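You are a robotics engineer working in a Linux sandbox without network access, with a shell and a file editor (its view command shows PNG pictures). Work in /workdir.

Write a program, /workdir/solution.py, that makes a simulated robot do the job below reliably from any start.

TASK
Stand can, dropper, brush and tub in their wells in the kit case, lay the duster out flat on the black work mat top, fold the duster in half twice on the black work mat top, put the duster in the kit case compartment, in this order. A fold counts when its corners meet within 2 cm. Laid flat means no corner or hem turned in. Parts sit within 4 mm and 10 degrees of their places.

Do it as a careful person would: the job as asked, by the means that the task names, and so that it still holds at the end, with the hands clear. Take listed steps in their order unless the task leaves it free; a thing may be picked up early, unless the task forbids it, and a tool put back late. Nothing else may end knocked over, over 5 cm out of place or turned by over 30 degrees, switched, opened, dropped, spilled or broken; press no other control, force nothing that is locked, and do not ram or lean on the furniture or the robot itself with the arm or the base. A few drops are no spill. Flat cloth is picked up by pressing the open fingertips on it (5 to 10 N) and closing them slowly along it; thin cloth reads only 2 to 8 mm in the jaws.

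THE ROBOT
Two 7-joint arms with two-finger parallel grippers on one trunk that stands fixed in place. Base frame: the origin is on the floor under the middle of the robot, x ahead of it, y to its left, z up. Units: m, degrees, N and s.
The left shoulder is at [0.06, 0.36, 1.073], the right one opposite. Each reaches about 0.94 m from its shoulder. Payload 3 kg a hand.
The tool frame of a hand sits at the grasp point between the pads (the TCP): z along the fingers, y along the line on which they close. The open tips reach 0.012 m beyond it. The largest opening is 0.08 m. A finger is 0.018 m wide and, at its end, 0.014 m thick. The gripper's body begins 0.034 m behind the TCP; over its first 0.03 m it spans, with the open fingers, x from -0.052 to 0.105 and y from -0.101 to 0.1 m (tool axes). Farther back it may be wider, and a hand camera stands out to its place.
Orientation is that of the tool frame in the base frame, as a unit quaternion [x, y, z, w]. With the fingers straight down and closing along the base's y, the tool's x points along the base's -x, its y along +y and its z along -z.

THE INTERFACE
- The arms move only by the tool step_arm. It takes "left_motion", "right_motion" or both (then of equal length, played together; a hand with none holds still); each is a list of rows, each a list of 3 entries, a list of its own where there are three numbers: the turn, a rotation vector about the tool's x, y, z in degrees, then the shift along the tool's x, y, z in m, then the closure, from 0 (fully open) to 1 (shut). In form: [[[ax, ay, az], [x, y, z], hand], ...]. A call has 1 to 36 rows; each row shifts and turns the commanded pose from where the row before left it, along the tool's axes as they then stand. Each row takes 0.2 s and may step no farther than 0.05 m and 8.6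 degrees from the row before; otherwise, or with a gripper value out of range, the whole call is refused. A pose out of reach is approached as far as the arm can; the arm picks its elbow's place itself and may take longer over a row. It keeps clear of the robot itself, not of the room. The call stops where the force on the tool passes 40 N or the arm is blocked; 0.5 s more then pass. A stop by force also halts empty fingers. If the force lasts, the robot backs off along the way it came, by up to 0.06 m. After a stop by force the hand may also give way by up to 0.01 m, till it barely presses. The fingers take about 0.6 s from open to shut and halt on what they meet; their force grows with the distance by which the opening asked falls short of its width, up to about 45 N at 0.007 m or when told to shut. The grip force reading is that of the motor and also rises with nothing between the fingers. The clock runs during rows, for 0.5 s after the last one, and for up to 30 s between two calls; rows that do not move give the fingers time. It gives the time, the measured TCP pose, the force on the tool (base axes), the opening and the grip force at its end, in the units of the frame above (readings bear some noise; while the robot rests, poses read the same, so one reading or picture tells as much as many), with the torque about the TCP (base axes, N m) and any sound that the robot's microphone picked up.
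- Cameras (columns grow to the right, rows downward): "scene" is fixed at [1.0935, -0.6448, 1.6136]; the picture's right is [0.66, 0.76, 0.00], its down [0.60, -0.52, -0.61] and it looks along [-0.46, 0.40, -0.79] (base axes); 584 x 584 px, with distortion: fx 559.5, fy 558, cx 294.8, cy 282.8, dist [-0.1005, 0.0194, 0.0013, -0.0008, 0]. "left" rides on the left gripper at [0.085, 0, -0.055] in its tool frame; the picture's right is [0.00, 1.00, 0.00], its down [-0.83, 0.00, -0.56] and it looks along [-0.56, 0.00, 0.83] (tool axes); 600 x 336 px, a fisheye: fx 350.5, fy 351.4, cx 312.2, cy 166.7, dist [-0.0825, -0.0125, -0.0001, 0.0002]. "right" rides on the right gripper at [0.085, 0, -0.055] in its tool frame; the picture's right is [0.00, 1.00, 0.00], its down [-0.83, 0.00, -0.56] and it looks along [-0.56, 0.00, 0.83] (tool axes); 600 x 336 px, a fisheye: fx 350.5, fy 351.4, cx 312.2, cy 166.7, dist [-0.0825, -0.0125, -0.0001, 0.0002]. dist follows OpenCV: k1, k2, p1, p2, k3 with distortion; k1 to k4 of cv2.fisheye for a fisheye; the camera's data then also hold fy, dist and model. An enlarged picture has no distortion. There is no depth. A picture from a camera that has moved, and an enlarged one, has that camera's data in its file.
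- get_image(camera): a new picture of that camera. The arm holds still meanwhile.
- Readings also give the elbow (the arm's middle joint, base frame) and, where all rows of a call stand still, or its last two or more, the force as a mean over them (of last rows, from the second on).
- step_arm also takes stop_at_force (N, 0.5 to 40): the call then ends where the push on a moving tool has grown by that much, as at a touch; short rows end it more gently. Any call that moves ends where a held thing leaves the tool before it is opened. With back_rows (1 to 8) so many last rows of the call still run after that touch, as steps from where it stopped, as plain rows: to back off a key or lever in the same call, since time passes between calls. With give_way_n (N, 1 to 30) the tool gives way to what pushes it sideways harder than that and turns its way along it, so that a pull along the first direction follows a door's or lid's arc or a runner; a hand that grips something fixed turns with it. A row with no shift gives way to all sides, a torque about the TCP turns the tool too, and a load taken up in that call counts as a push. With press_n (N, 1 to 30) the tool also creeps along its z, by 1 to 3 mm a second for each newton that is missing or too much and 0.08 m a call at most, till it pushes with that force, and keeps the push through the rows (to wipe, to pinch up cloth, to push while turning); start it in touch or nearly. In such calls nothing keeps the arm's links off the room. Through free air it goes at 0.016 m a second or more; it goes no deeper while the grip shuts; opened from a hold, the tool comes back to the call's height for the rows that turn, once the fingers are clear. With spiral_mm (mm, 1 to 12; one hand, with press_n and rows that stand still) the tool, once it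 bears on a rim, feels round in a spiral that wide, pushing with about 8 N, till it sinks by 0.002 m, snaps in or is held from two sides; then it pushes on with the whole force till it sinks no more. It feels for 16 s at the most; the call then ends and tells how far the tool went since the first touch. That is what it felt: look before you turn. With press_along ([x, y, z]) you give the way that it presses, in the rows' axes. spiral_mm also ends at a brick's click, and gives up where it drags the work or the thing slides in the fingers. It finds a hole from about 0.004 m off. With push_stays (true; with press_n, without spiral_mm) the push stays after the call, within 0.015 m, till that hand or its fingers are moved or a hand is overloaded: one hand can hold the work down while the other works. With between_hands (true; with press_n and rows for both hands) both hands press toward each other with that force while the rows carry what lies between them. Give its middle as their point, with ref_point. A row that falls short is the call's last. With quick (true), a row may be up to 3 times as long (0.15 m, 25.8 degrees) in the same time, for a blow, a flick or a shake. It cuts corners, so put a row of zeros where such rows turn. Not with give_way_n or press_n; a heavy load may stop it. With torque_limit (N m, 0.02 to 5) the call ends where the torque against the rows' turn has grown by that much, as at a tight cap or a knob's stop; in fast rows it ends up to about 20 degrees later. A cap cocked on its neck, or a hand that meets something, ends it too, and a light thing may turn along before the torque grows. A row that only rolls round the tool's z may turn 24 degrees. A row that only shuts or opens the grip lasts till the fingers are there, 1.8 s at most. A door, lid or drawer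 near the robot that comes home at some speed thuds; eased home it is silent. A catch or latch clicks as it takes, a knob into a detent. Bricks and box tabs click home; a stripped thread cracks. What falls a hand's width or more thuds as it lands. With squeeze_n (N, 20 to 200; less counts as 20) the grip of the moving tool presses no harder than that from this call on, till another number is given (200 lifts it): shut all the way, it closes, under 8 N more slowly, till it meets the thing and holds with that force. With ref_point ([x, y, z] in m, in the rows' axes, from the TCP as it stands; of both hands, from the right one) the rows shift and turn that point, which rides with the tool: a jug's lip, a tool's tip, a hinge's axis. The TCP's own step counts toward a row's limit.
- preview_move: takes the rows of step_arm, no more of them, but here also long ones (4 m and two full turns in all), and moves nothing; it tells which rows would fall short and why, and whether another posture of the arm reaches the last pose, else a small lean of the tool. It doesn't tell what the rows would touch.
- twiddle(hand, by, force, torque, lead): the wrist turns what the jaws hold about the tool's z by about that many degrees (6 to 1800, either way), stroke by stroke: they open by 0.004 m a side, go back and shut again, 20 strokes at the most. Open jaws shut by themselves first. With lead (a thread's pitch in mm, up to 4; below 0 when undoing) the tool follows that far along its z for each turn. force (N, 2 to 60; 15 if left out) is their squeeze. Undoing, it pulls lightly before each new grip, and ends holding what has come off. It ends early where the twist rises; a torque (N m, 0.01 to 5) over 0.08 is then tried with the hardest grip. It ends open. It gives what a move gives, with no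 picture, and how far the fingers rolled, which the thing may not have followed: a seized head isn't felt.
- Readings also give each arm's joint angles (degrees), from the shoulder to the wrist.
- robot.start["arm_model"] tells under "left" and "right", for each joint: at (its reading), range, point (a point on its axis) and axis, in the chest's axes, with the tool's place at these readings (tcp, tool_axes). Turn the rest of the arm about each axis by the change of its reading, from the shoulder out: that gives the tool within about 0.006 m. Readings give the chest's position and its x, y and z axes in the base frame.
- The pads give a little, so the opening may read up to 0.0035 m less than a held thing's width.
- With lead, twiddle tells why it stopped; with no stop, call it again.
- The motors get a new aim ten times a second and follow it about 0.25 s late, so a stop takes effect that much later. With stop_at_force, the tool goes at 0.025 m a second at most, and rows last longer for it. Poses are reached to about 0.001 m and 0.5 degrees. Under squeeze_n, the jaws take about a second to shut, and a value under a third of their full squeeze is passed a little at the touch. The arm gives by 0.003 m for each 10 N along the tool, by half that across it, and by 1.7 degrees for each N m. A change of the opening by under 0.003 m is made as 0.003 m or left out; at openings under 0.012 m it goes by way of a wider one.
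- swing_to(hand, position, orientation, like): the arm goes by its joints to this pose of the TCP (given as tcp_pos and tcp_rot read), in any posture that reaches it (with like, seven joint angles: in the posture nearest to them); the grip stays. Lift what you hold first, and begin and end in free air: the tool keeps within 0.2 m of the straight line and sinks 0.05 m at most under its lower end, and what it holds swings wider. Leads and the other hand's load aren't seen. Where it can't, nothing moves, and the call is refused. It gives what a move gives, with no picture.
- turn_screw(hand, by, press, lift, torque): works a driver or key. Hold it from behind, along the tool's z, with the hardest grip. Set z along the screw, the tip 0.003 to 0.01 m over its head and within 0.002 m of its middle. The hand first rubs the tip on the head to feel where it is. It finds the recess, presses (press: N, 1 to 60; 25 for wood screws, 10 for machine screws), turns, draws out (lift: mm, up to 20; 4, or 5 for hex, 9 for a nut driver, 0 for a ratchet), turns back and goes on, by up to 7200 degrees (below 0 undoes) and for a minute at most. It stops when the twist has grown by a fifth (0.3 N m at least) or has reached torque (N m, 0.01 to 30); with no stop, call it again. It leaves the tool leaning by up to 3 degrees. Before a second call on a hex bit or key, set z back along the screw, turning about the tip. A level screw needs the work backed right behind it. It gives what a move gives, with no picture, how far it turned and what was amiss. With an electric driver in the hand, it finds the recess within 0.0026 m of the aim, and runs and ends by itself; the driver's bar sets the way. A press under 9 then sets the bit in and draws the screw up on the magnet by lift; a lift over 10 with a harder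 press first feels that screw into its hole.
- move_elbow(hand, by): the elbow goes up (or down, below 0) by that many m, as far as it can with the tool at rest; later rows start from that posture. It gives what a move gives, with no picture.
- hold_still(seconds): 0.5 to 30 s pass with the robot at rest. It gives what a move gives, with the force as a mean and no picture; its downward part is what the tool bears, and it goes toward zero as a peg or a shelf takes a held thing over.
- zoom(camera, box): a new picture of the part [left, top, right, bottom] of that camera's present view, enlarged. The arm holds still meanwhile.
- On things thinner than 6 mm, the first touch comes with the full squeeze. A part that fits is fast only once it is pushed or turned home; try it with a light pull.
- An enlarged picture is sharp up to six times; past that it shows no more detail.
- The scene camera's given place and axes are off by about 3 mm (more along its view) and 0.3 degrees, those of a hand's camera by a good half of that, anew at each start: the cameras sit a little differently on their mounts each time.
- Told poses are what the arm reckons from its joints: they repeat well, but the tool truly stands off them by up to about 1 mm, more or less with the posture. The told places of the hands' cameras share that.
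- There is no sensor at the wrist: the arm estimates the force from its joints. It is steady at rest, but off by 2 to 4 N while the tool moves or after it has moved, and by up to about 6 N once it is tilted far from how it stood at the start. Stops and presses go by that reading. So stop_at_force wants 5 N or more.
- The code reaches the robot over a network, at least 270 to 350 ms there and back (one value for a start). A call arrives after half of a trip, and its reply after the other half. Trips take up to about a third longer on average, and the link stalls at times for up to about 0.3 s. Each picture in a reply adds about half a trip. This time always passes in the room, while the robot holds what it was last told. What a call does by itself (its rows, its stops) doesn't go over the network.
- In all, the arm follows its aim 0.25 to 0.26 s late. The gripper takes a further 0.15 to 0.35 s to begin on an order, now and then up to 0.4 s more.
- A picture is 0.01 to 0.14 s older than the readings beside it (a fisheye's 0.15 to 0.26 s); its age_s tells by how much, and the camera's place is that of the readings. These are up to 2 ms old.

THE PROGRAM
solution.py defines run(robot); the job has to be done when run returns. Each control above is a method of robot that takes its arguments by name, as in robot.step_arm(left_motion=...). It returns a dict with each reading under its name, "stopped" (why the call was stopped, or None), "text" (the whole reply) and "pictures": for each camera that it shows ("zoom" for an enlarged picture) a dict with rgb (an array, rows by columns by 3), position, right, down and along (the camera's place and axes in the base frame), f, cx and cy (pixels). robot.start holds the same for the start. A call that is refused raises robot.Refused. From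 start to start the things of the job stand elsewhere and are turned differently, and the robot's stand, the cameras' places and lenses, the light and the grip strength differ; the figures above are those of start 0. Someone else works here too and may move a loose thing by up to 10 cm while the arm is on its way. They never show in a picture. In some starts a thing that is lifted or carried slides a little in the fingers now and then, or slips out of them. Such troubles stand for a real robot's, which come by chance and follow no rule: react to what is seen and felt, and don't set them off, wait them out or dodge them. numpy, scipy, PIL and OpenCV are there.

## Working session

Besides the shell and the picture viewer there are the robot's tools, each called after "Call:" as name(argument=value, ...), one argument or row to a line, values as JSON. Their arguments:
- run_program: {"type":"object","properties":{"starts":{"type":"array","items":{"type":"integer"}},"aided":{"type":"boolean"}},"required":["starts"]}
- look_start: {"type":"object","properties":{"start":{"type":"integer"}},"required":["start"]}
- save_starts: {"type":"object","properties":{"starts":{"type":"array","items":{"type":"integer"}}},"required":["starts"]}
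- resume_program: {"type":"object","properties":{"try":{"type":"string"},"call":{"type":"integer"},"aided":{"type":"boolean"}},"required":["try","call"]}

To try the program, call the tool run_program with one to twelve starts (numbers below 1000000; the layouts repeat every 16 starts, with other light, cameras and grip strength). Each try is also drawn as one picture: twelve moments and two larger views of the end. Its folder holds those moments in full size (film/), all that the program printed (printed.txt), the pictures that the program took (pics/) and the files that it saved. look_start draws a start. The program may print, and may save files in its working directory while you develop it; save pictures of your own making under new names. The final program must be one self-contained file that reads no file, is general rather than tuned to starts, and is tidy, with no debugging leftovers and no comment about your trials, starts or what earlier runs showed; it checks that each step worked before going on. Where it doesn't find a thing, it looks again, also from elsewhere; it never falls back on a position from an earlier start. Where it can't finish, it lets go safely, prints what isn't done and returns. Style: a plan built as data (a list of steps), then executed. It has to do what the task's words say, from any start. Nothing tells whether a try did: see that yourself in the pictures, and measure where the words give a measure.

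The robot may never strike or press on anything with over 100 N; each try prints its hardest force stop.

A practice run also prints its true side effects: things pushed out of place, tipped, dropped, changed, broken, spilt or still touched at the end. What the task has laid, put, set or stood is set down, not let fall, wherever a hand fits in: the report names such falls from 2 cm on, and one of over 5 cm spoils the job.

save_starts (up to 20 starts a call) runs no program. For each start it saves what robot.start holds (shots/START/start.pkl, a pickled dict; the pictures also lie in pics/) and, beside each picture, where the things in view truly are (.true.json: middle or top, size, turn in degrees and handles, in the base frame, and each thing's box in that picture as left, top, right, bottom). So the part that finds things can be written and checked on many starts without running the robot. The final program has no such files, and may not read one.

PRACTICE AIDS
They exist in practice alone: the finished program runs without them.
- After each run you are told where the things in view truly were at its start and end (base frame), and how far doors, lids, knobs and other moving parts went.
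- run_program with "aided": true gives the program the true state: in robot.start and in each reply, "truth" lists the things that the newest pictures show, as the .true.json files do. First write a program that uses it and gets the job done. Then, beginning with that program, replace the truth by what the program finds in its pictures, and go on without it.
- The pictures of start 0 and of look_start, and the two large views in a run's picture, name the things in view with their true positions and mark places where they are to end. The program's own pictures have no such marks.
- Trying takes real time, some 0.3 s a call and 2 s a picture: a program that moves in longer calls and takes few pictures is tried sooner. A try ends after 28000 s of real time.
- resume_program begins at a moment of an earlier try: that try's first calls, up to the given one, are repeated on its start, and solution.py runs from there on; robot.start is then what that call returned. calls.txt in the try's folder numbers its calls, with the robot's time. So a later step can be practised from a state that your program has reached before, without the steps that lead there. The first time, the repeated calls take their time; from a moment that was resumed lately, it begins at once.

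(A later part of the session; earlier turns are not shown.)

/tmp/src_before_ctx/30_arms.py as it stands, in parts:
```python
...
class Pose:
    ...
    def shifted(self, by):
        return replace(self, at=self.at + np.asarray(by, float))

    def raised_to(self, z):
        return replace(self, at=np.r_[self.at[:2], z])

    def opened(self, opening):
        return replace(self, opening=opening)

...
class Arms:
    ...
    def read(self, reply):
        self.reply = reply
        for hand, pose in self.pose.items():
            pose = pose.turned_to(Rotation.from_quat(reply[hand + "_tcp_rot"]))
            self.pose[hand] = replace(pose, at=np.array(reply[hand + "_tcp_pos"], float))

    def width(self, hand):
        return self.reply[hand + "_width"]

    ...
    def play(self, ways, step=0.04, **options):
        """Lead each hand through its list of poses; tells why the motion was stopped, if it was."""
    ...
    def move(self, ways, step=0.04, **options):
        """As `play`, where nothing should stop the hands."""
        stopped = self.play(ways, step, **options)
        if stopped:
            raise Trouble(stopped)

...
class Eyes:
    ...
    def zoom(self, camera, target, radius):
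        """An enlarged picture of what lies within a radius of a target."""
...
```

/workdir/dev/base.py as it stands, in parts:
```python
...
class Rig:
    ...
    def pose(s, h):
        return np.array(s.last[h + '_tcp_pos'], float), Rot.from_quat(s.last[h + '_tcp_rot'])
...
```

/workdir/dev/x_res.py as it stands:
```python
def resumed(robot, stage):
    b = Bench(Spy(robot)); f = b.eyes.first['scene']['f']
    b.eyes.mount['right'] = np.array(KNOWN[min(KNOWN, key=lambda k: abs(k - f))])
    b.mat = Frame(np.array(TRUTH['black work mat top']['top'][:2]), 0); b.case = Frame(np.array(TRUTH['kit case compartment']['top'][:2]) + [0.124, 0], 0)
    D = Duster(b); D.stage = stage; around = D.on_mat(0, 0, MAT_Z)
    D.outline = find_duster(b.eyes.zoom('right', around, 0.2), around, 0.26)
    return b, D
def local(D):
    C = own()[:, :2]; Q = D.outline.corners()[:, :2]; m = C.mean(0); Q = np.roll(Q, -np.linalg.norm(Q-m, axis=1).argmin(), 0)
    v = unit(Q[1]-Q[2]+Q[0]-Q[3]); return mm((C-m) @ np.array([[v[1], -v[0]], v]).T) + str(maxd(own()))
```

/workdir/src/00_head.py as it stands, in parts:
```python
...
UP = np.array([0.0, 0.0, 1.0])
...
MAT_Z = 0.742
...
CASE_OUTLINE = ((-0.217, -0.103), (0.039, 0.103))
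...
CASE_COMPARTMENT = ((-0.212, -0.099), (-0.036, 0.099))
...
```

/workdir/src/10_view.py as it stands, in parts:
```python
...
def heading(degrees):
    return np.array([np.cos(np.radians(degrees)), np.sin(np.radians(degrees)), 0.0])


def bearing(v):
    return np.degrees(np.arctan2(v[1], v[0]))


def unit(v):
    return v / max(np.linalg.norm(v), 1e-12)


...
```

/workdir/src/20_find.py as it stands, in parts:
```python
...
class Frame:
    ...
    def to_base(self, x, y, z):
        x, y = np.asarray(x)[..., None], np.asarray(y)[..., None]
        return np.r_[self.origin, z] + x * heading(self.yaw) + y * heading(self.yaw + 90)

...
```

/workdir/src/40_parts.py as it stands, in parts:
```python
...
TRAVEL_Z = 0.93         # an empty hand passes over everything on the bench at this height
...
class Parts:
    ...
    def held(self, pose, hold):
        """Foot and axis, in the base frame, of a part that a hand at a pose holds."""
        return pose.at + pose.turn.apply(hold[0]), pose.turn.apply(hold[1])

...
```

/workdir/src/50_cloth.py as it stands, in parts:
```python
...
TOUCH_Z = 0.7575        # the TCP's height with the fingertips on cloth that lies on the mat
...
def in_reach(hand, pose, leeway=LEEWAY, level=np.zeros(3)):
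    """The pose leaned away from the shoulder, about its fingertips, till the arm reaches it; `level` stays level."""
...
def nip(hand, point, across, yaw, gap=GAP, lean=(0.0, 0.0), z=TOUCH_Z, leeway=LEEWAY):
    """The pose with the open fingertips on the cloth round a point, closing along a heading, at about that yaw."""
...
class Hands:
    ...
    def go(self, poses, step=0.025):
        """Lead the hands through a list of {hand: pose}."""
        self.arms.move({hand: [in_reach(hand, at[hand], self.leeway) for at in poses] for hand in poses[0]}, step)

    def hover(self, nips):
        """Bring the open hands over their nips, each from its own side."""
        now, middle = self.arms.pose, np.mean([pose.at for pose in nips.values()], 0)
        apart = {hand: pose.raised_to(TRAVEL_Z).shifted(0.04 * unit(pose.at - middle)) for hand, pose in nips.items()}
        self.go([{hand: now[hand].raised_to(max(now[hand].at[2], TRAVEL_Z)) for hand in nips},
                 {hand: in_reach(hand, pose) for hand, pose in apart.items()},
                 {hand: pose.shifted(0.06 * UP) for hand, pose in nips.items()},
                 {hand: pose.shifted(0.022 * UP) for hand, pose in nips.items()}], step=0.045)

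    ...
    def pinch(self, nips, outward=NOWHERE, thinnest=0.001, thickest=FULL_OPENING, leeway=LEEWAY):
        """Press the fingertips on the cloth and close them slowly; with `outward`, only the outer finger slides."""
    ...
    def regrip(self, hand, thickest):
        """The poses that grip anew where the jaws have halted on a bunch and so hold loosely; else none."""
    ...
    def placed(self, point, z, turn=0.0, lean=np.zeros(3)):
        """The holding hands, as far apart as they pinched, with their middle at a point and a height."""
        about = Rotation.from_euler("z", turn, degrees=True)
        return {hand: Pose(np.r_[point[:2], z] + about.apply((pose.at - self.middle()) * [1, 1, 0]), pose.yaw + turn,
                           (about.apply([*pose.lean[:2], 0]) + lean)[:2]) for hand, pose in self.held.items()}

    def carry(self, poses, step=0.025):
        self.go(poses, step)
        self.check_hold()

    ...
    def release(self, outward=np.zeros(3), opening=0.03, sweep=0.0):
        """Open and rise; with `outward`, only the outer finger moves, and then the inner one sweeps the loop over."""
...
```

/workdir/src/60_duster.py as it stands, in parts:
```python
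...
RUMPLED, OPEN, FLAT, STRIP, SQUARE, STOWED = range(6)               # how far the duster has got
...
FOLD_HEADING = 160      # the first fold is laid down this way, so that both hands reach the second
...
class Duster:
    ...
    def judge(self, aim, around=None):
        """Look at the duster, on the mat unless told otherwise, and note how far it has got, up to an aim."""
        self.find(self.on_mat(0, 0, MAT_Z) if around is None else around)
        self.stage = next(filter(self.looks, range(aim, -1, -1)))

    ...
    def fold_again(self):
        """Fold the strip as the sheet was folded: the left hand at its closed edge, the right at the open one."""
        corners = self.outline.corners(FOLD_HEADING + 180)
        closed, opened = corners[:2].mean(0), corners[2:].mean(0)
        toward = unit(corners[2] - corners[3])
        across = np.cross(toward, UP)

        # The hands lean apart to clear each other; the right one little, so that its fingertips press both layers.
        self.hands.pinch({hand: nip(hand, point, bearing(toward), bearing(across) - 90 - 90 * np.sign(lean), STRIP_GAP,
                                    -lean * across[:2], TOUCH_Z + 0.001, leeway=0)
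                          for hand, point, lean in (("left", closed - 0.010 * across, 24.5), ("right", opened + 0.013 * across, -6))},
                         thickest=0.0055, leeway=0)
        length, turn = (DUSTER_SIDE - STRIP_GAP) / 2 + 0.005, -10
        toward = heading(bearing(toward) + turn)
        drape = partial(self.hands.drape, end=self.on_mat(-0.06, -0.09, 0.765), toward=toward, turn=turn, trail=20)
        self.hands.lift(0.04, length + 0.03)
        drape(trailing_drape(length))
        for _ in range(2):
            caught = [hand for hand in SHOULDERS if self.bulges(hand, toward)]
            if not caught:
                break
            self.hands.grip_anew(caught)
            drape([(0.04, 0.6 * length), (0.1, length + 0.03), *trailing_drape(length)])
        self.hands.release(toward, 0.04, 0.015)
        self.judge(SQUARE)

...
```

View /tmp/m.png

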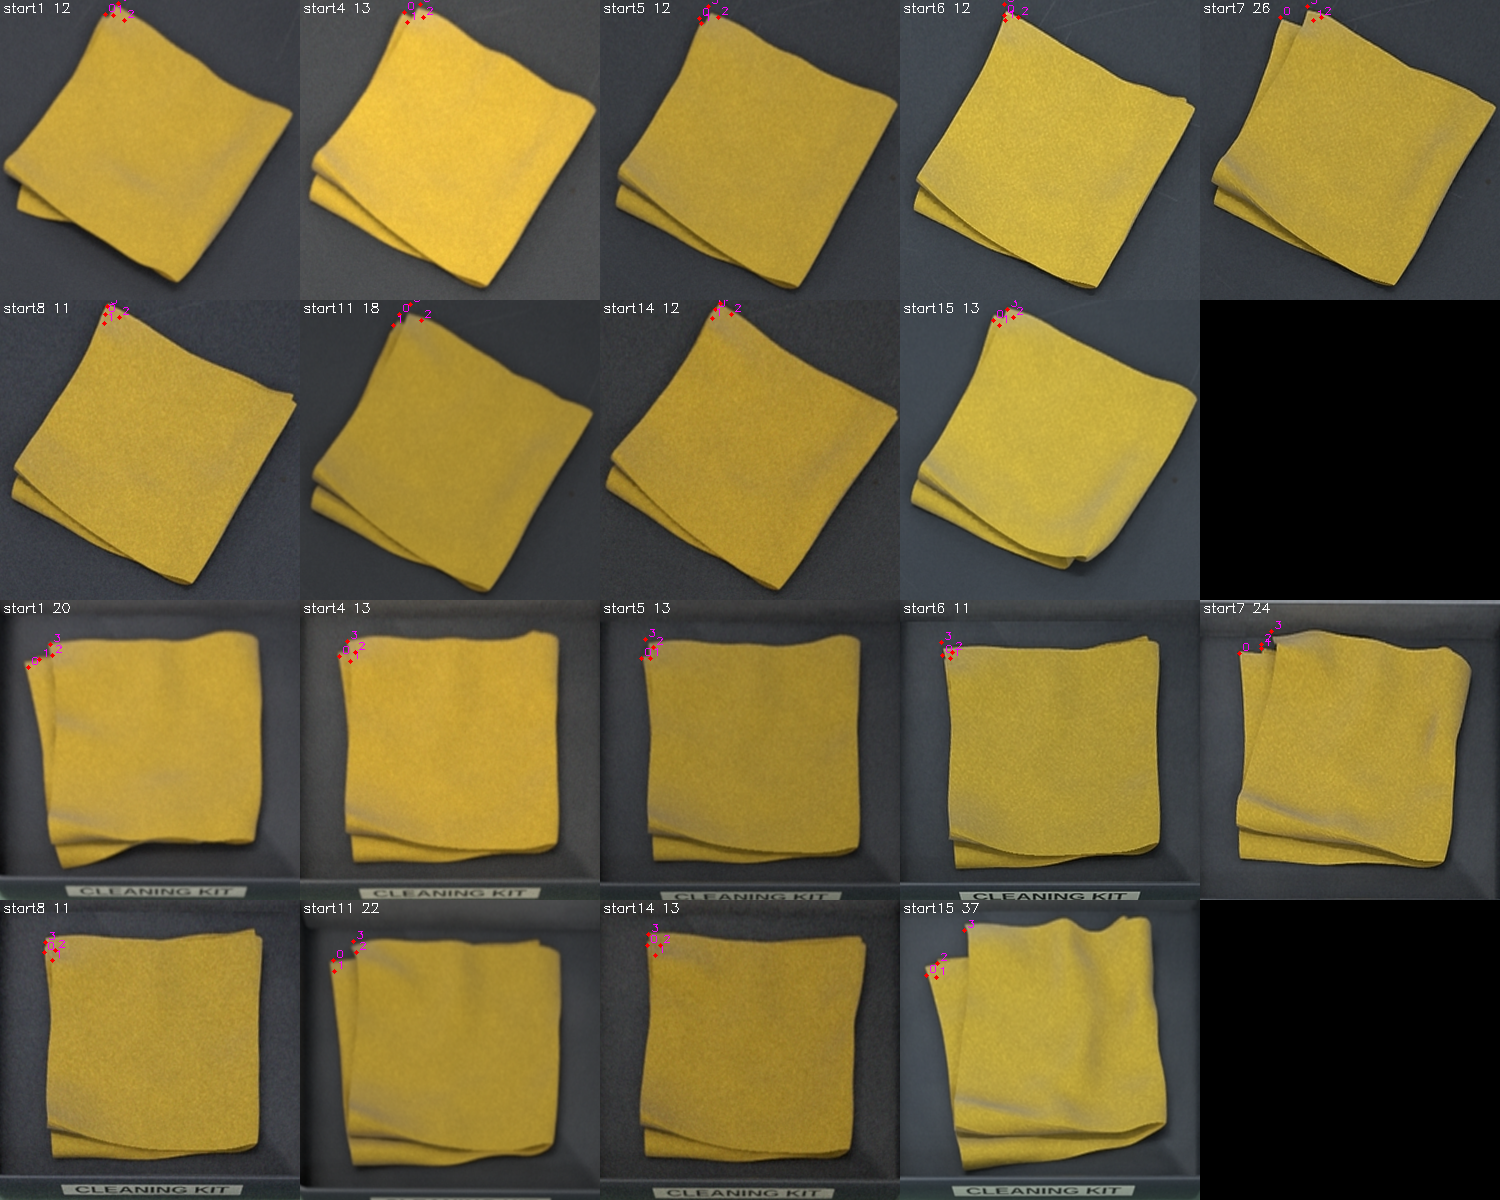

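```bash
cd /workdir; cat dev/x_res.py; cat dev/x_s2.py; sed -n 1,200p dev/devtools.py | head -80; grep -n "===== put the duster" runs/070_start{1,11,15}/log.txt; cat dev/mont.py
```

```text
def resumed(robot, stage):
    b = Bench(Spy(robot)); f = b.eyes.first['scene']['f']
    b.eyes.mount['right'] = np.array(KNOWN[min(KNOWN, key=lambda k: abs(k - f))])
    b.mat = Frame(np.array(TRUTH['black work mat top']['top'][:2]), 0); b.case = Frame(np.array(TRUTH['kit case compartment']['top'][:2]) + [0.124, 0], 0)
    D = Duster(b); D.stage = stage; around = D.on_mat(0, 0, MAT_Z)
    D.outline = find_duster(b.eyes.zoom('right', around, 0.2), around, 0.26)
    return b, D
def local(D):
    C = own()[:, :2]; Q = D.outline.corners()[:, :2]; m = C.mean(0); Q = np.roll(Q, -np.linalg.norm(Q-m, axis=1).argmin(), 0)
    v = unit(Q[1]-Q[2]+Q[0]-Q[3]); return mm((C-m) @ np.array([[v[1], -v[0]], v]).T) + str(maxd(own()))
def stow(self, stations, gap=0.029, step=0.014, pics=(), lean=8, dx=0.004):
    case, rim, middle, H = self.bench.case, self.outline.rim, self.outline.middle, self.hands
    corners = self.outline.corners(FOLD_HEADING - 90)
    out, along = heading(bearing(corners[0] - corners[1]) + 90), heading(case.yaw - 90)
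    edge = middle + out * ((rim - middle) @ out)[np.abs(np.cross(rim - middle, out)[:, 2]) < 0.012].max()
    x, wall = np.mean(CASE_COMPARTMENT, 0)[0] + dx, CASE_OUTLINE[1][1]
    target = case.to_base(x, wall, 0.77)
    H.pinch({"right": nip("right", edge - 0.009 * out, bearing(out), -30, gap, -8 * out[:2], TOUCH_Z + 0.002)}, {"right": out})
    w = self.arms.width('right')
    turn = (bearing(along) - bearing(out) + 180) % 360 - 180
    way = [H.placed(H.middle() + 0.02 * out, 0.775)] + [H.placed(case.to_base(x, wall + y, 0), z, turn, lean * along) for y, z, lean in stations]
    if pics:
        for k, at in enumerate(way):
            H.carry([at], step=step)
            if k in pics: self.eyes.zoom('scene', target + [0, 0.02, 0.02], 0.12); self.eyes.look('right')
    else: H.carry(way, step=step)
    H.release(opening=0.022)
    self.judge(STOWED, case.to_base(x, 0, MAT_Z)); print('w', round(w*1e3, 1), 'case', mm(np.array(TRUTH['kit case compartment']['top'][:2]) + [0.124, 0] - case.origin))
def run(robot):
    b, D = resumed(robot, SQUARE); a = local(D)
    stow(D, **V); print(a, local(D), D.stage, round(D.outline.share, 3))


# ======== dev only
import time, traceback, pickle
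_LOG = open('log.txt', 'w')
np.set_printoptions(precision=4, suppress=True, linewidth=200)
def log(*a):
    print(*[round(x, 4) if isinstance(x, float) else x for x in a], file=_LOG, flush=True)
TRUTH = {}
_NAMES = {'can': 'spray can', 'dropper': 'oil dropper', 'brush': 'dusting brush', 'tub': 'swab tub'}
class Spy:
    def __init__(s, robot):
        s._r = robot; s.start = dict(robot.start); s.Refused = robot.Refused; s.n = 0; s.t0 = time.time()
        if not s.start.get('pictures') or len(s.start['pictures']) < 3:
            s.start['pictures'] = {}
            for c in ('scene', 'left', 'right'):
                r = robot.get_image(camera=c); s._t(r); s.start['pictures'][c] = r['pictures'][c]
        s._t(robot.start)
    def _t(s, r):
        for t in r.get('truth', []) or []: TRUTH[t['name']] = t
    def __getattr__(s, name):
        f = getattr(s._r, name)
        def g(**kw):
            r = f(**kw); s.n += 1; s._t(r)
            o = ','.join(f"{k[0]}{len(v)}" if k.endswith('motion') else f'{k}={v}' for k, v in kw.items())
            if name == 'step_arm':
                log(f"#{s.n} t={r['clock']} real={time.time()-s.t0:.0f}", o, 'STOP ' + str(r['stopped']).replace('the force on the tool changed by as much as was asked; the commanded pose now lies on the row\'s line, as far along as the tool got', 'touch').replace('stopped in ', '') if r['stopped'] else '', r.get('sound', ''),
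                    *[f"| {h[0]} {r[h+'_tcp_pos']} F{r[h+'_wrist_force']} w{r[h+'_width']} g{r[h+'_gripper_force']} J{[round(j) for j in r[h+'_joint angles']]}".replace(', ', ',') for h in ('left', 'right') if h + '_motion' in kw])
                extra = {k: v for k, v in r.items() if k not in s._r.start and k not in ('truth', 'pictures', 'arm_model') and 'joints allow' not in k and 'stopped in' not in k and 'mean force' not in k}
                if extra: log('    extra', extra)
            else:
                log(f"#{s.n}", name, o, *[v for k, v in r.items() if 'fall short' in k])
            return r
        return g
def _wrap(name, show):
    f = globals()[name]
    def g(*a, **k):
        r = f(*a, **k)
        try: log('   ', name, *show(r, *a, **k))
        except Exception as e: log('   ', name, 'logfail', e)
        return r
    globals()[name] = g
def _vs(part, foot, axis):
    t = TRUTH.get(_NAMES[part.name])
    return '' if t is None else f"err {((foot + axis * part.height / 2 - t['centre']) * 1e3).round(1)} tilt {t.get('tilt')}"
_wrap('fit_part', lambda r, v, p, *a, **k: (p.name, r[0], np.degrees(r[1][:2]).round(1), round(r[2], 2), _vs(p, r[0], r[1])))
_wrap('find_fallen_part', lambda r, v, p, *a, **k: (p.name, len(v), *((*r, _vs(p, *r)) if r else ())))
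_wrap('fills_well', lambda r, v, p, *a, **k: (p.name, r))
_wrap('sits_at', lambda r, v, p, *a, **k: (p.name, r))
_wrap('follow_case', lambda r, *a, **k: (r,))
_wrap('fit_wells', lambda r, *a, **k: (r[0].origin, round(r[0].yaw, 2), round(r[2], 2)))
_wrap('find_case', lambda r, *a, **k: (r,))
_wrap('find_mat', lambda r, *a, **k: (r,))
_fw = fit_wells
def fit_wells(*a, **k):
    r = _fw(*a, **k)
    if len(a[0]) > 1: log('mount', list(map(float, r[1].round(6))))
    return r
runs/070_start1/log.txt:264:===== put the duster in the compartment call 148
runs/070_start1/log.txt:278:===== put the duster in the compartment call 157
runs/070_start11/log.txt:381:===== put the duster in the compartment call 191
runs/070_start11/log.txt:395:===== put the duster in the compartment call 200
runs/070_start15/log.txt:264:===== put the duster in the compartment call 148
import sys
from PIL import Image, ImageDraw
import os
out, cols, size = sys.argv[1], int(sys.argv[2]), int(sys.argv[3])
fs = sys.argv[4:]
ims=[Image.open(f).convert('RGB') for f in fs]
ims=[i.resize((size, int(size*i.height/i.width)), Image.LANCZOS) for i in ims]
h=max(i.height for i in ims)
m=Image.new('RGB',(cols*size,h*((len(ims)+cols-1)//cols)))
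for k,i in enumerate(ims):
    ImageDraw.Draw(i).text((3,3),os.path.basename(fs[k])[:-4],fill=(255,0,255))
    m.paste(i,((k%cols)*size,(k//cols)*h))
m.save(out)
```

```bash
cd /workdir; python3 - <<'E'
p='src/60_duster.py'; s=open(p).read()
s=s.replace('''("right", opened + 0.013 * across, -6))},
                         thickest=0.0055, leeway=0)
''','''("right", opened + 0.013 * across, -9))},
                         thickest=0.0055, leeway=0)
        self.hands.held["right"] = replace(self.hands.held["right"], lean=18 * across[:2])
''')
open(p,'w').write(s)
p='src/50_cloth.py'; s=open(p).read()
s=s.replace('''        apart = {hand: pose.raised_to(TRAVEL_Z).shifted(0.04 * unit(pose.at - middle)) for hand, pose in nips.items()}
        self.go([{hand: now[hand].raised_to(max(now[hand].at[2], TRAVEL_Z)) for hand in nips},
                 {hand: in_reach(hand, pose) for hand, pose in apart.items()},
                 {hand: pose.shifted(0.06 * UP) for hand, pose in nips.items()},
''','''        apart = {hand: unit(pose.at - middle) for hand, pose in nips.items()}
        self.go([{hand: now[hand].raised_to(max(now[hand].at[2], TRAVEL_Z)) for hand in nips},
                 {hand: in_reach(hand, pose.raised_to(TRAVEL_Z).shifted(0.04 * apart[hand])) for hand, pose in nips.items()},
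                 {hand: pose.shifted(0.06 * UP + 0.008 * apart[hand]) for hand, pose in nips.items()},
''')
open(p,'w').write(s)
E
grep -n "def unit" -A4 src/10_view.py
cat > dev/x_s4.py <<'E'
def stow2(self, depth=0.019, clear=0.006, lean=8, deeper=(), ease=0.012, pics=False, low=0.0, side=0.0, only=False):
    case, rim, middle, H, A = self.bench.case, self.outline.rim, self.outline.middle, self.hands, self.arms
    corners = self.outline.corners(FOLD_HEADING - 90)
    out, along = heading(bearing(corners[0] - corners[1]) + 90), heading(case.yaw - 90)
    middle = middle + side * np.cross(out, UP)
    edge = middle + out * ((rim - middle) @ out)[np.abs(np.cross(rim - middle, out)[:, 2]) < 0.012].max()
    x, wall = np.mean(CASE_COMPARTMENT, 0)[0] + 0.004, CASE_OUTLINE[1][1]
    gap = depth + clear
    def show():
        print(f"w{A.width('right')*1e3:.1f}/g{A.reply['right_gripper_force']:.0f}/z{A.pose['right'].at[2]*1e3:.1f}", end=' ')
        if pics: self.eyes.zoom('right', A.pose['right'].at - 0.008 * UP, 0.03); self.eyes.zoom('scene', A.pose['right'].at, 0.06)
    H.pinch({"right": nip("right", edge + (clear - gap / 2) * out, bearing(out), -30, gap, -lean * out[:2], TOUCH_Z + 0.002)}, {"right": out}); show()
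    z0 = A.pose['right'].at[2]
    for up, inward in deeper:
        raised = H.held['right'].shifted(up * UP - inward * out)
        A.move({'right': [raised]}, step=0.006)
        if pics: show()
        lowp = raised.raised_to(z0 + low)
        A.move({'right': [raised.opened(ease)] * 3 + [lowp.opened(ease)] + [lowp.opened(w) for w in (0.008, 0, 0, 0)]}, step=0.006)
        for _ in range(3):
            if (way := H.regrip('right', 0.08)): A.play({'right': way})
        H.held = {'right': A.pose['right'].opened(0)}; show()
    if only: return
    turn = (bearing(along) - bearing(out) + 180) % 360 - 180
    stations = ((0.11, 0.785, 0), (0.07, 0.815, -8), (0.035, 0.835, -12), (-0.02, 0.835, -12), (-0.08, 0.815, -8), (-0.125, 0.785, 0), (-0.158, 0.765, 8))
    way = [H.placed(H.middle() + 0.02 * out, 0.775)] + [H.placed(case.to_base(x, wall + y, 0), z, turn, lean * along) for y, z, lean in stations]
    H.carry(way, step=0.011); show()
    H.release(opening=0.022)
    self.judge(STOWED, case.to_base(x, 0, MAT_Z))
def run(robot):
    b, D = resumed(robot, SQUARE); a = local(D)
    stow2(D, **V); print(a, local(D), D.stage, round(D.outline.share, 3))
E
cat > dev/s.sh <<'E'
#!/bin/bash
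cd /workdir; bash dev/res.sh "070_start1 070_start11 070_start15" dev/x_s4.py "V = $1"
E
bash dev/s.sh "dict(deeper=[(0.012,0.012)], pics=True)"
```

```text
65:def unit(v):
66-    return v / max(np.linalg.norm(v), 1e-12)
67-
68-
69-def ramp(x, low, high):
```

Call:
resume_program(
  try="070_start1",
  call=148,
  aided=true,
)

```text
start 1: the program ran to its end; ended at 354 s after 22 calls; force stops 0; side effects: none; picture: runs/071_start1/film.png
truly, at the start (base frame, m): spray can middle [0.773, -0.356, 0.794], turned -177.0 degrees; oil dropper middle [0.687, -0.364, 0.777], turned 154.0 degrees; dusting brush middle [0.614, -0.33, 0.786], turned 77.0 degrees; swab tub middle [0.942, -0.356, 0.779], turned -161.0 degrees; duster middle [0.738, 0.13, 0.756], its own corners [[0.653, 0.221, 0.746], [0.634, 0.039, 0.745], [0.844, 0.04, 0.745], [0.845, 0.221, 0.745]], 54% lying open; black work mat top top [0.78, -0.145, 0.742], turned -90.0 degrees; kit case compartment top [0.725, -0.517, 0.744], turned -90.0 degrees; rag dish middle [0.74, 0.13, 0.751], turned -90.0 degrees; new battery middle [0.67, 0.288, 0.771], turned -82.0 degrees; kit case middle [0.76, -0.517, 0.757], turned -90.0 degrees; thick lens middle [0.768, 0.36, 0.85], turned -90.0 degrees
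truly, at the end (base frame, m): spray can middle [0.851, -0.447, 0.798], turned -177.0 degrees; oil dropper middle [0.851, -0.492, 0.781], turned 136.0 degrees; dusting brush middle [0.849, -0.533, 0.789], turned 118.0 degrees; swab tub middle [0.85, -0.588, 0.783], turned -120.0 degrees; duster middle [0.726, -0.511, 0.749], its own corners [[0.793, -0.448, 0.745], [0.784, -0.449, 0.745], [0.781, -0.44, 0.747], [0.776, -0.433, 0.749]], 27% lying open; black work mat top top [0.78, -0.145, 0.742], turned -90.0 degrees; kit case compartment top [0.725, -0.518, 0.744], turned -90.0 degrees; new battery middle [0.67, 0.288, 0.771], turned -82.0 degrees; thick lens middle [0.768, 0.36, 0.85], turned -90.0 degrees; reflector cup middle [0.768, 0.36, 0.833], turned -90.0 degrees; lantern head middle [0.768, 0.36, 0.825], turned -90.0 degrees; light puck middle [0.768, 0.36, 0.826], turned -90.0 degrees; rag dish middle [0.74, 0.13, 0.751], turned -90.0 degrees; lantern body middle [0.768, 0.36, 0.769], turned -90.0 degrees
w2.0/g39/z756.7 w2.0/g40/z765.9 w2.0/g36/z757.2 w2.0/g36/z765.0 [[6,2],[-1,-7],[-2,0],[-4,5]]13 [[9,-7],[0,-7],[-2,3],[-6,11]]23 5 0.264
```

Call:
resume_program(
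  try="070_start15",
  call=148,
  aided=true,
)

```text
start 15: the program ran to its end; ended at 375 s after 23 calls; force stops 0; side effects: none; picture: runs/072_start15/film.png
truly, at the start (base frame, m): spray can middle [0.836, -0.36, 0.794], turned -116.0 degrees; oil dropper middle [0.583, -0.36, 0.777], turned -171.0 degrees; dusting brush middle [0.677, -0.369, 0.785], turned 157.0 degrees; swab tub middle [0.757, -0.357, 0.779], turned -82.0 degrees; duster middle [0.677, 0.149, 0.756], its own corners [[0.595, 0.242, 0.746], [0.57, 0.06, 0.745], [0.78, 0.056, 0.745], [0.787, 0.236, 0.745]], 54% lying open; black work mat top top [0.73, -0.145, 0.742], turned -90.0 degrees; kit case compartment top [0.675, -0.517, 0.744], turned -90.0 degrees; rag dish middle [0.679, 0.148, 0.751], turned -92.0 degrees; new battery middle [0.62, 0.288, 0.771], turned -82.0 degrees; thick lens middle [0.718, 0.36, 0.85], turned -90.0 degrees; reflector cup middle [0.718, 0.36, 0.833], turned -90.0 degrees; lantern head middle [0.718, 0.36, 0.825], turned -90.0 degrees; kit case middle [0.71, -0.517, 0.757], turned -90.0 degrees; lantern body middle [0.718, 0.36, 0.769], turned -90.0 degrees; scrap tray middle [0.862, 0.26, 0.755], turned -90.0 degrees
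truly, at the end (base frame, m): spray can middle [0.801, -0.446, 0.798], turned -115.0 degrees; oil dropper middle [0.8, -0.491, 0.781], turned -110.0 degrees; dusting brush middle [0.801, -0.532, 0.789], turned -173.0 degrees; swab tub middle [0.802, -0.585, 0.783], turned -23.0 degrees; duster middle [0.672, -0.533, 0.749], its own corners [[0.737, -0.462, 0.745], [0.724, -0.461, 0.745], [0.716, -0.461, 0.747], [0.716, -0.454, 0.749]], 27% lying open; black work mat top top [0.73, -0.145, 0.742], turned -90.0 degrees; kit case compartment top [0.676, -0.518, 0.744], turned -90.0 degrees; new battery middle [0.62, 0.288, 0.771], turned -82.0 degrees; thick lens middle [0.718, 0.36, 0.85], turned -90.0 degrees; reflector cup middle [0.718, 0.36, 0.833], turned -90.0 degrees; lantern head middle [0.718, 0.36, 0.825], turned -90.0 degrees; rag dish middle [0.679, 0.148, 0.751], turned -92.0 degrees; lantern body middle [0.718, 0.36, 0.769], turned -90.0 degrees; scrap tray middle [0.862, 0.26, 0.755], turned -90.0 degrees
w8.1/g12/z758.0 w3.0/g31/z766.4 w4.9/g24/z762.5 w3.6/g19/z766.5 [[6,0],[3,-6],[-5,0],[-4,5]]14 [[13,-5],[0,-2],[-7,0],[-6,7]]23 5 0.266
```

```bash
cd /workdir; ls -d runs/07[12]*; ls runs/071*/pics
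```

```text
runs/071_start1
runs/072_start15
185_zoom.json
185_zoom.png
186_scene.json
186_scene.png
187_left.json
187_left.png
188_right.json
188_right.png
189_zoom.json
189_zoom.png
193_zoom.json
193_zoom.png
194_zoom.json
194_zoom.png
196_zoom.json
196_zoom.png
197_zoom.json
197_zoom.png
199_zoom.json
199_zoom.png
200_zoom.json
200_zoom.png
204_zoom.json
204_zoom.png
205_zoom.json
205_zoom.png
208_zoom.json
208_zoom.png
```

```bash
cd /workdir; A=($(ls runs/071*/pics/*zoom.png | tail -9)); B=($(ls runs/072*/pics/*zoom.png | tail -9)); python3 dev/mont.py /tmp/m.png 4 380 ${A[0]} ${A[2]} ${A[4]} ${A[6]} ${A[1]} ${A[3]} ${A[5]} ${A[7]} ${B[0]} ${B[2]} ${B[4]} ${B[6]} ${B[1]} ${B[3]} ${B[5]} ${B[7]}; cut -c1-220 runs/072*/log.txt | grep "^#" 
```

```text
#1 zoom camera=right,box=[180, 15, 451, 286]
#2 t=335.3 real=7 r11   | r [0.6599,-0.2563,0.7819] F[0.2,-0.3,1.2] w0.0243 g0.0 J[-8,37,16,117,-11,22,51]
#3 t=337.0 real=9 r4,stop_at_force=7   | r [0.6581,-0.2565,0.7594] F[0.6,1.2,0.2] w0.0243 g0.2 J[-8,40,16,116,-11,20,51]
#4 t=339.9 real=16 r10,press_n=7,press_along=[-0.005137047957783428, -0.14132483026537548, 0.989949949789757]   | r [0.6668,-0.2471,0.758] F[-1.9,-1.4,6.8] w0.0081 g11.6 J[-6,41,15,114,-11,20,52]
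#5 zoom camera=right,box=[208, 136, 408, 336]
#6 zoom camera=scene,box=[193, 246, 249, 302]
#7 t=342.8 real=24 r3   | r [0.6725,-0.2371,0.7664] F[-0.1,-0.3,-3.6] w0.003 g31.3 J[-5,41,15,113,-10,22,52]
#8 zoom camera=right,box=[208, 136, 408, 336]
#9 zoom camera=scene,box=[192, 247, 249, 304]
#10 t=352.7 real=43 r10   | r [0.6759,-0.2373,0.7599] F[0.6,0.3,1.7] w0.0069 g8.6 J[-6,42,15,112,-10,21,52]
#11 t=356.6 real=51 r8   | r [0.6766,-0.2371,0.7625] F[0.2,0.8,0.6] w0.0049 g23.8 J[-6,42,16,112,-10,21,52]
#12 zoom camera=right,box=[208, 136, 408, 336]
#13 zoom camera=scene,box=[191, 249, 248, 306]
#14 t=365.7 real=77 r36   | r [0.6774,-0.5486,0.7767] F[0.4,2.4,0.2] w0.0036 g19.4 J[-40,46,23,101,-16,39,-9]
#15 t=367.2 real=82 r3   | r [0.6802,-0.5733,0.7665] F[-0.2,0.9,3.1] w0.0036 g19.3 J[-38,47,20,99,-22,38,-6]
#16 zoom camera=right,box=[212, 136, 411, 336]
#17 zoom camera=scene,box=[131, 176, 176, 222]
#18 t=371.4 real=96 r11   | r [0.6796,-0.5732,0.8654] F[-0.5,-1.4,-1.4] w0.0216 g0.2 J[-40,36,23,102,-17,46,-9]
#19 t=374.0 real=100 l9,r9   | l [0.5202,0.2498,1.0398] F[1.0,-0.6,-0.2] w0.0402 g0.0 J[12,-11,1,136,1,55,-77] | r [0.4903,-0.5174,1.1275] F[0.4,0.3,-1.6] w0.0396 g0.1 J[-50,-20,27,130,9,68,-28]
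#20 zoom camera=right,box=[178, 14, 448, 285]
```

View /tmp/m.png

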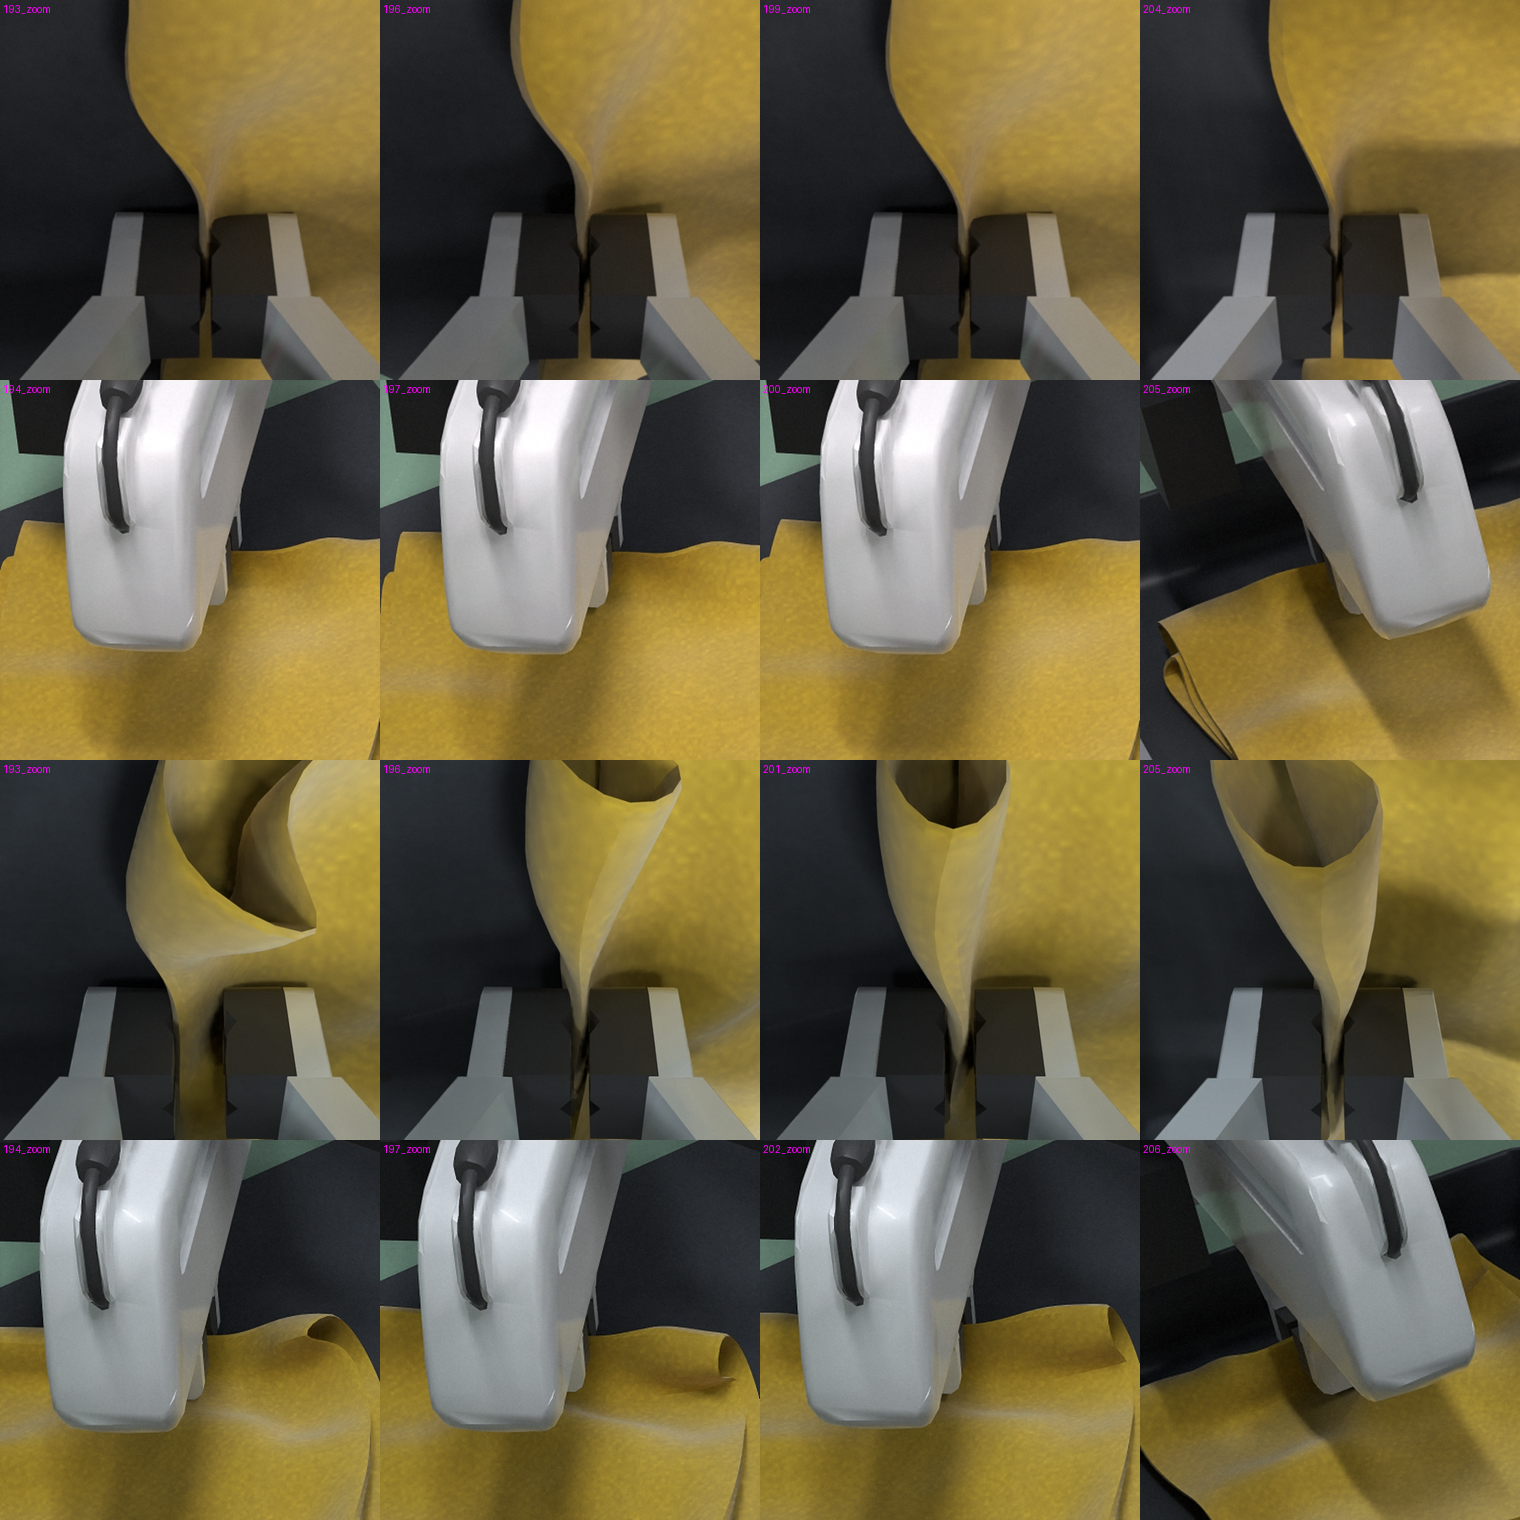

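```bash
cd /workdir; bash dev/s.sh "dict(depth=0.034, lean=6, pics=True)"
```

```text
(no output)
```

Call:
resume_program(
  try="070_start1",
  call=148,
  aided=true,
)

```text
start 1: the program ran to its end; ended at 350 s after 16 calls; force stops 0; side effects: none; picture: runs/073_start1/film.png
truly, at the start (base frame, m): spray can middle [0.773, -0.356, 0.794], turned -177.0 degrees; oil dropper middle [0.687, -0.364, 0.777], turned 154.0 degrees; dusting brush middle [0.614, -0.33, 0.786], turned 77.0 degrees; swab tub middle [0.942, -0.356, 0.779], turned -161.0 degrees; duster middle [0.738, 0.13, 0.756], its own corners [[0.653, 0.221, 0.746], [0.634, 0.039, 0.745], [0.844, 0.04, 0.745], [0.845, 0.221, 0.745]], 54% lying open; black work mat top top [0.78, -0.145, 0.742], turned -90.0 degrees; kit case compartment top [0.725, -0.517, 0.744], turned -90.0 degrees; rag dish middle [0.74, 0.13, 0.751], turned -90.0 degrees; new battery middle [0.67, 0.288, 0.771], turned -82.0 degrees; kit case middle [0.76, -0.517, 0.757], turned -90.0 degrees; thick lens middle [0.768, 0.36, 0.85], turned -90.0 degrees
truly, at the end (base frame, m): spray can middle [0.851, -0.447, 0.798], turned -177.0 degrees; oil dropper middle [0.851, -0.492, 0.781], turned 136.0 degrees; dusting brush middle [0.849, -0.534, 0.789], turned 118.0 degrees; swab tub middle [0.85, -0.588, 0.783], turned -120.0 degrees; duster middle [0.733, -0.529, 0.749], its own corners [[0.804, -0.476, 0.745], [0.797, -0.465, 0.745], [0.796, -0.457, 0.748], [0.791, -0.468, 0.749]], 27% lying open; black work mat top top [0.78, -0.145, 0.742], turned -90.0 degrees; kit case compartment top [0.725, -0.518, 0.744], turned -90.0 degrees; new battery middle [0.67, 0.288, 0.771], turned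 -82.0 degrees; thick lens middle [0.768, 0.36, 0.85], turned -90.0 degrees; reflector cup middle [0.768, 0.36, 0.833], turned -90.0 degrees; lantern head middle [0.768, 0.36, 0.825], turned -90.0 degrees; light puck middle [0.768, 0.36, 0.826], turned -90.0 degrees; rag dish middle [0.74, 0.13, 0.751], turned -90.0 degrees; lantern body middle [0.768, 0.36, 0.769], turned -90.0 degrees
w9.1/g38/z757.0 w3.5/g16/z769.0 [[6,2],[-1,-7],[-2,0],[-4,5]]13 [[6,-10],[0,1],[0,10],[-6,-1]]21 5 0.26
```

Call:
resume_program(
  try="070_start15",
  call=148,
  aided=true,
)

```text
start 15: the program ran to its end; ended at 360 s after 16 calls; force stops 0; side effects: none; picture: runs/074_start15/film.png
truly, at the start (base frame, m): spray can middle [0.836, -0.36, 0.794], turned -116.0 degrees; oil dropper middle [0.583, -0.36, 0.777], turned -171.0 degrees; dusting brush middle [0.677, -0.369, 0.785], turned 157.0 degrees; swab tub middle [0.757, -0.357, 0.779], turned -82.0 degrees; duster middle [0.677, 0.149, 0.756], its own corners [[0.595, 0.242, 0.746], [0.57, 0.06, 0.745], [0.78, 0.056, 0.745], [0.787, 0.236, 0.745]], 54% lying open; black work mat top top [0.73, -0.145, 0.742], turned -90.0 degrees; kit case compartment top [0.675, -0.517, 0.744], turned -90.0 degrees; rag dish middle [0.679, 0.148, 0.751], turned -92.0 degrees; new battery middle [0.62, 0.288, 0.771], turned -82.0 degrees; thick lens middle [0.718, 0.36, 0.85], turned -90.0 degrees; reflector cup middle [0.718, 0.36, 0.833], turned -90.0 degrees; lantern head middle [0.718, 0.36, 0.825], turned -90.0 degrees; kit case middle [0.71, -0.517, 0.757], turned -90.0 degrees; lantern body middle [0.718, 0.36, 0.769], turned -90.0 degrees; scrap tray middle [0.862, 0.26, 0.755], turned -90.0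 degrees
truly, at the end (base frame, m): spray can middle [0.801, -0.446, 0.798], turned -115.0 degrees; oil dropper middle [0.8, -0.491, 0.781], turned -110.0 degrees; dusting brush middle [0.801, -0.532, 0.789], turned -173.0 degrees; swab tub middle [0.802, -0.585, 0.783], turned -23.0 degrees; duster middle [0.685, -0.528, 0.749], its own corners [[0.753, -0.471, 0.745], [0.746, -0.46, 0.745], [0.739, -0.455, 0.748], [0.739, -0.461, 0.751]], 27% lying open; black work mat top top [0.73, -0.145, 0.742], turned -90.0 degrees; kit case compartment top [0.676, -0.518, 0.744], turned -90.0 degrees; new battery middle [0.62, 0.288, 0.771], turned -82.0 degrees; thick lens middle [0.718, 0.36, 0.85], turned -90.0 degrees; reflector cup middle [0.718, 0.36, 0.833], turned -90.0 degrees; lantern head middle [0.718, 0.36, 0.825], turned -90.0 degrees; rag dish middle [0.679, 0.148, 0.751], turned -92.0 degrees; lantern body middle [0.718, 0.36, 0.769], turned -90.0 degrees; scrap tray middle [0.862, 0.26, 0.755], turned -90.0 degrees
w11.3/g28/z756.5 w4.6/g7/z765.7 [[6,0],[3,-6],[-5,0],[-4,5]]14 [[8,-10],[2,2],[-4,7],[-5,1]]21 5 0.264
```

```bash
cd /workdir; A=($(ls runs/073*/pics/*zoom.png | tail -5)); B=($(ls runs/074*/pics/*zoom.png | tail -5)); python3 dev/mont.py /tmp/m.png 5 300 ${A[@]} ${B[@]}
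```

```text
(no output)
```

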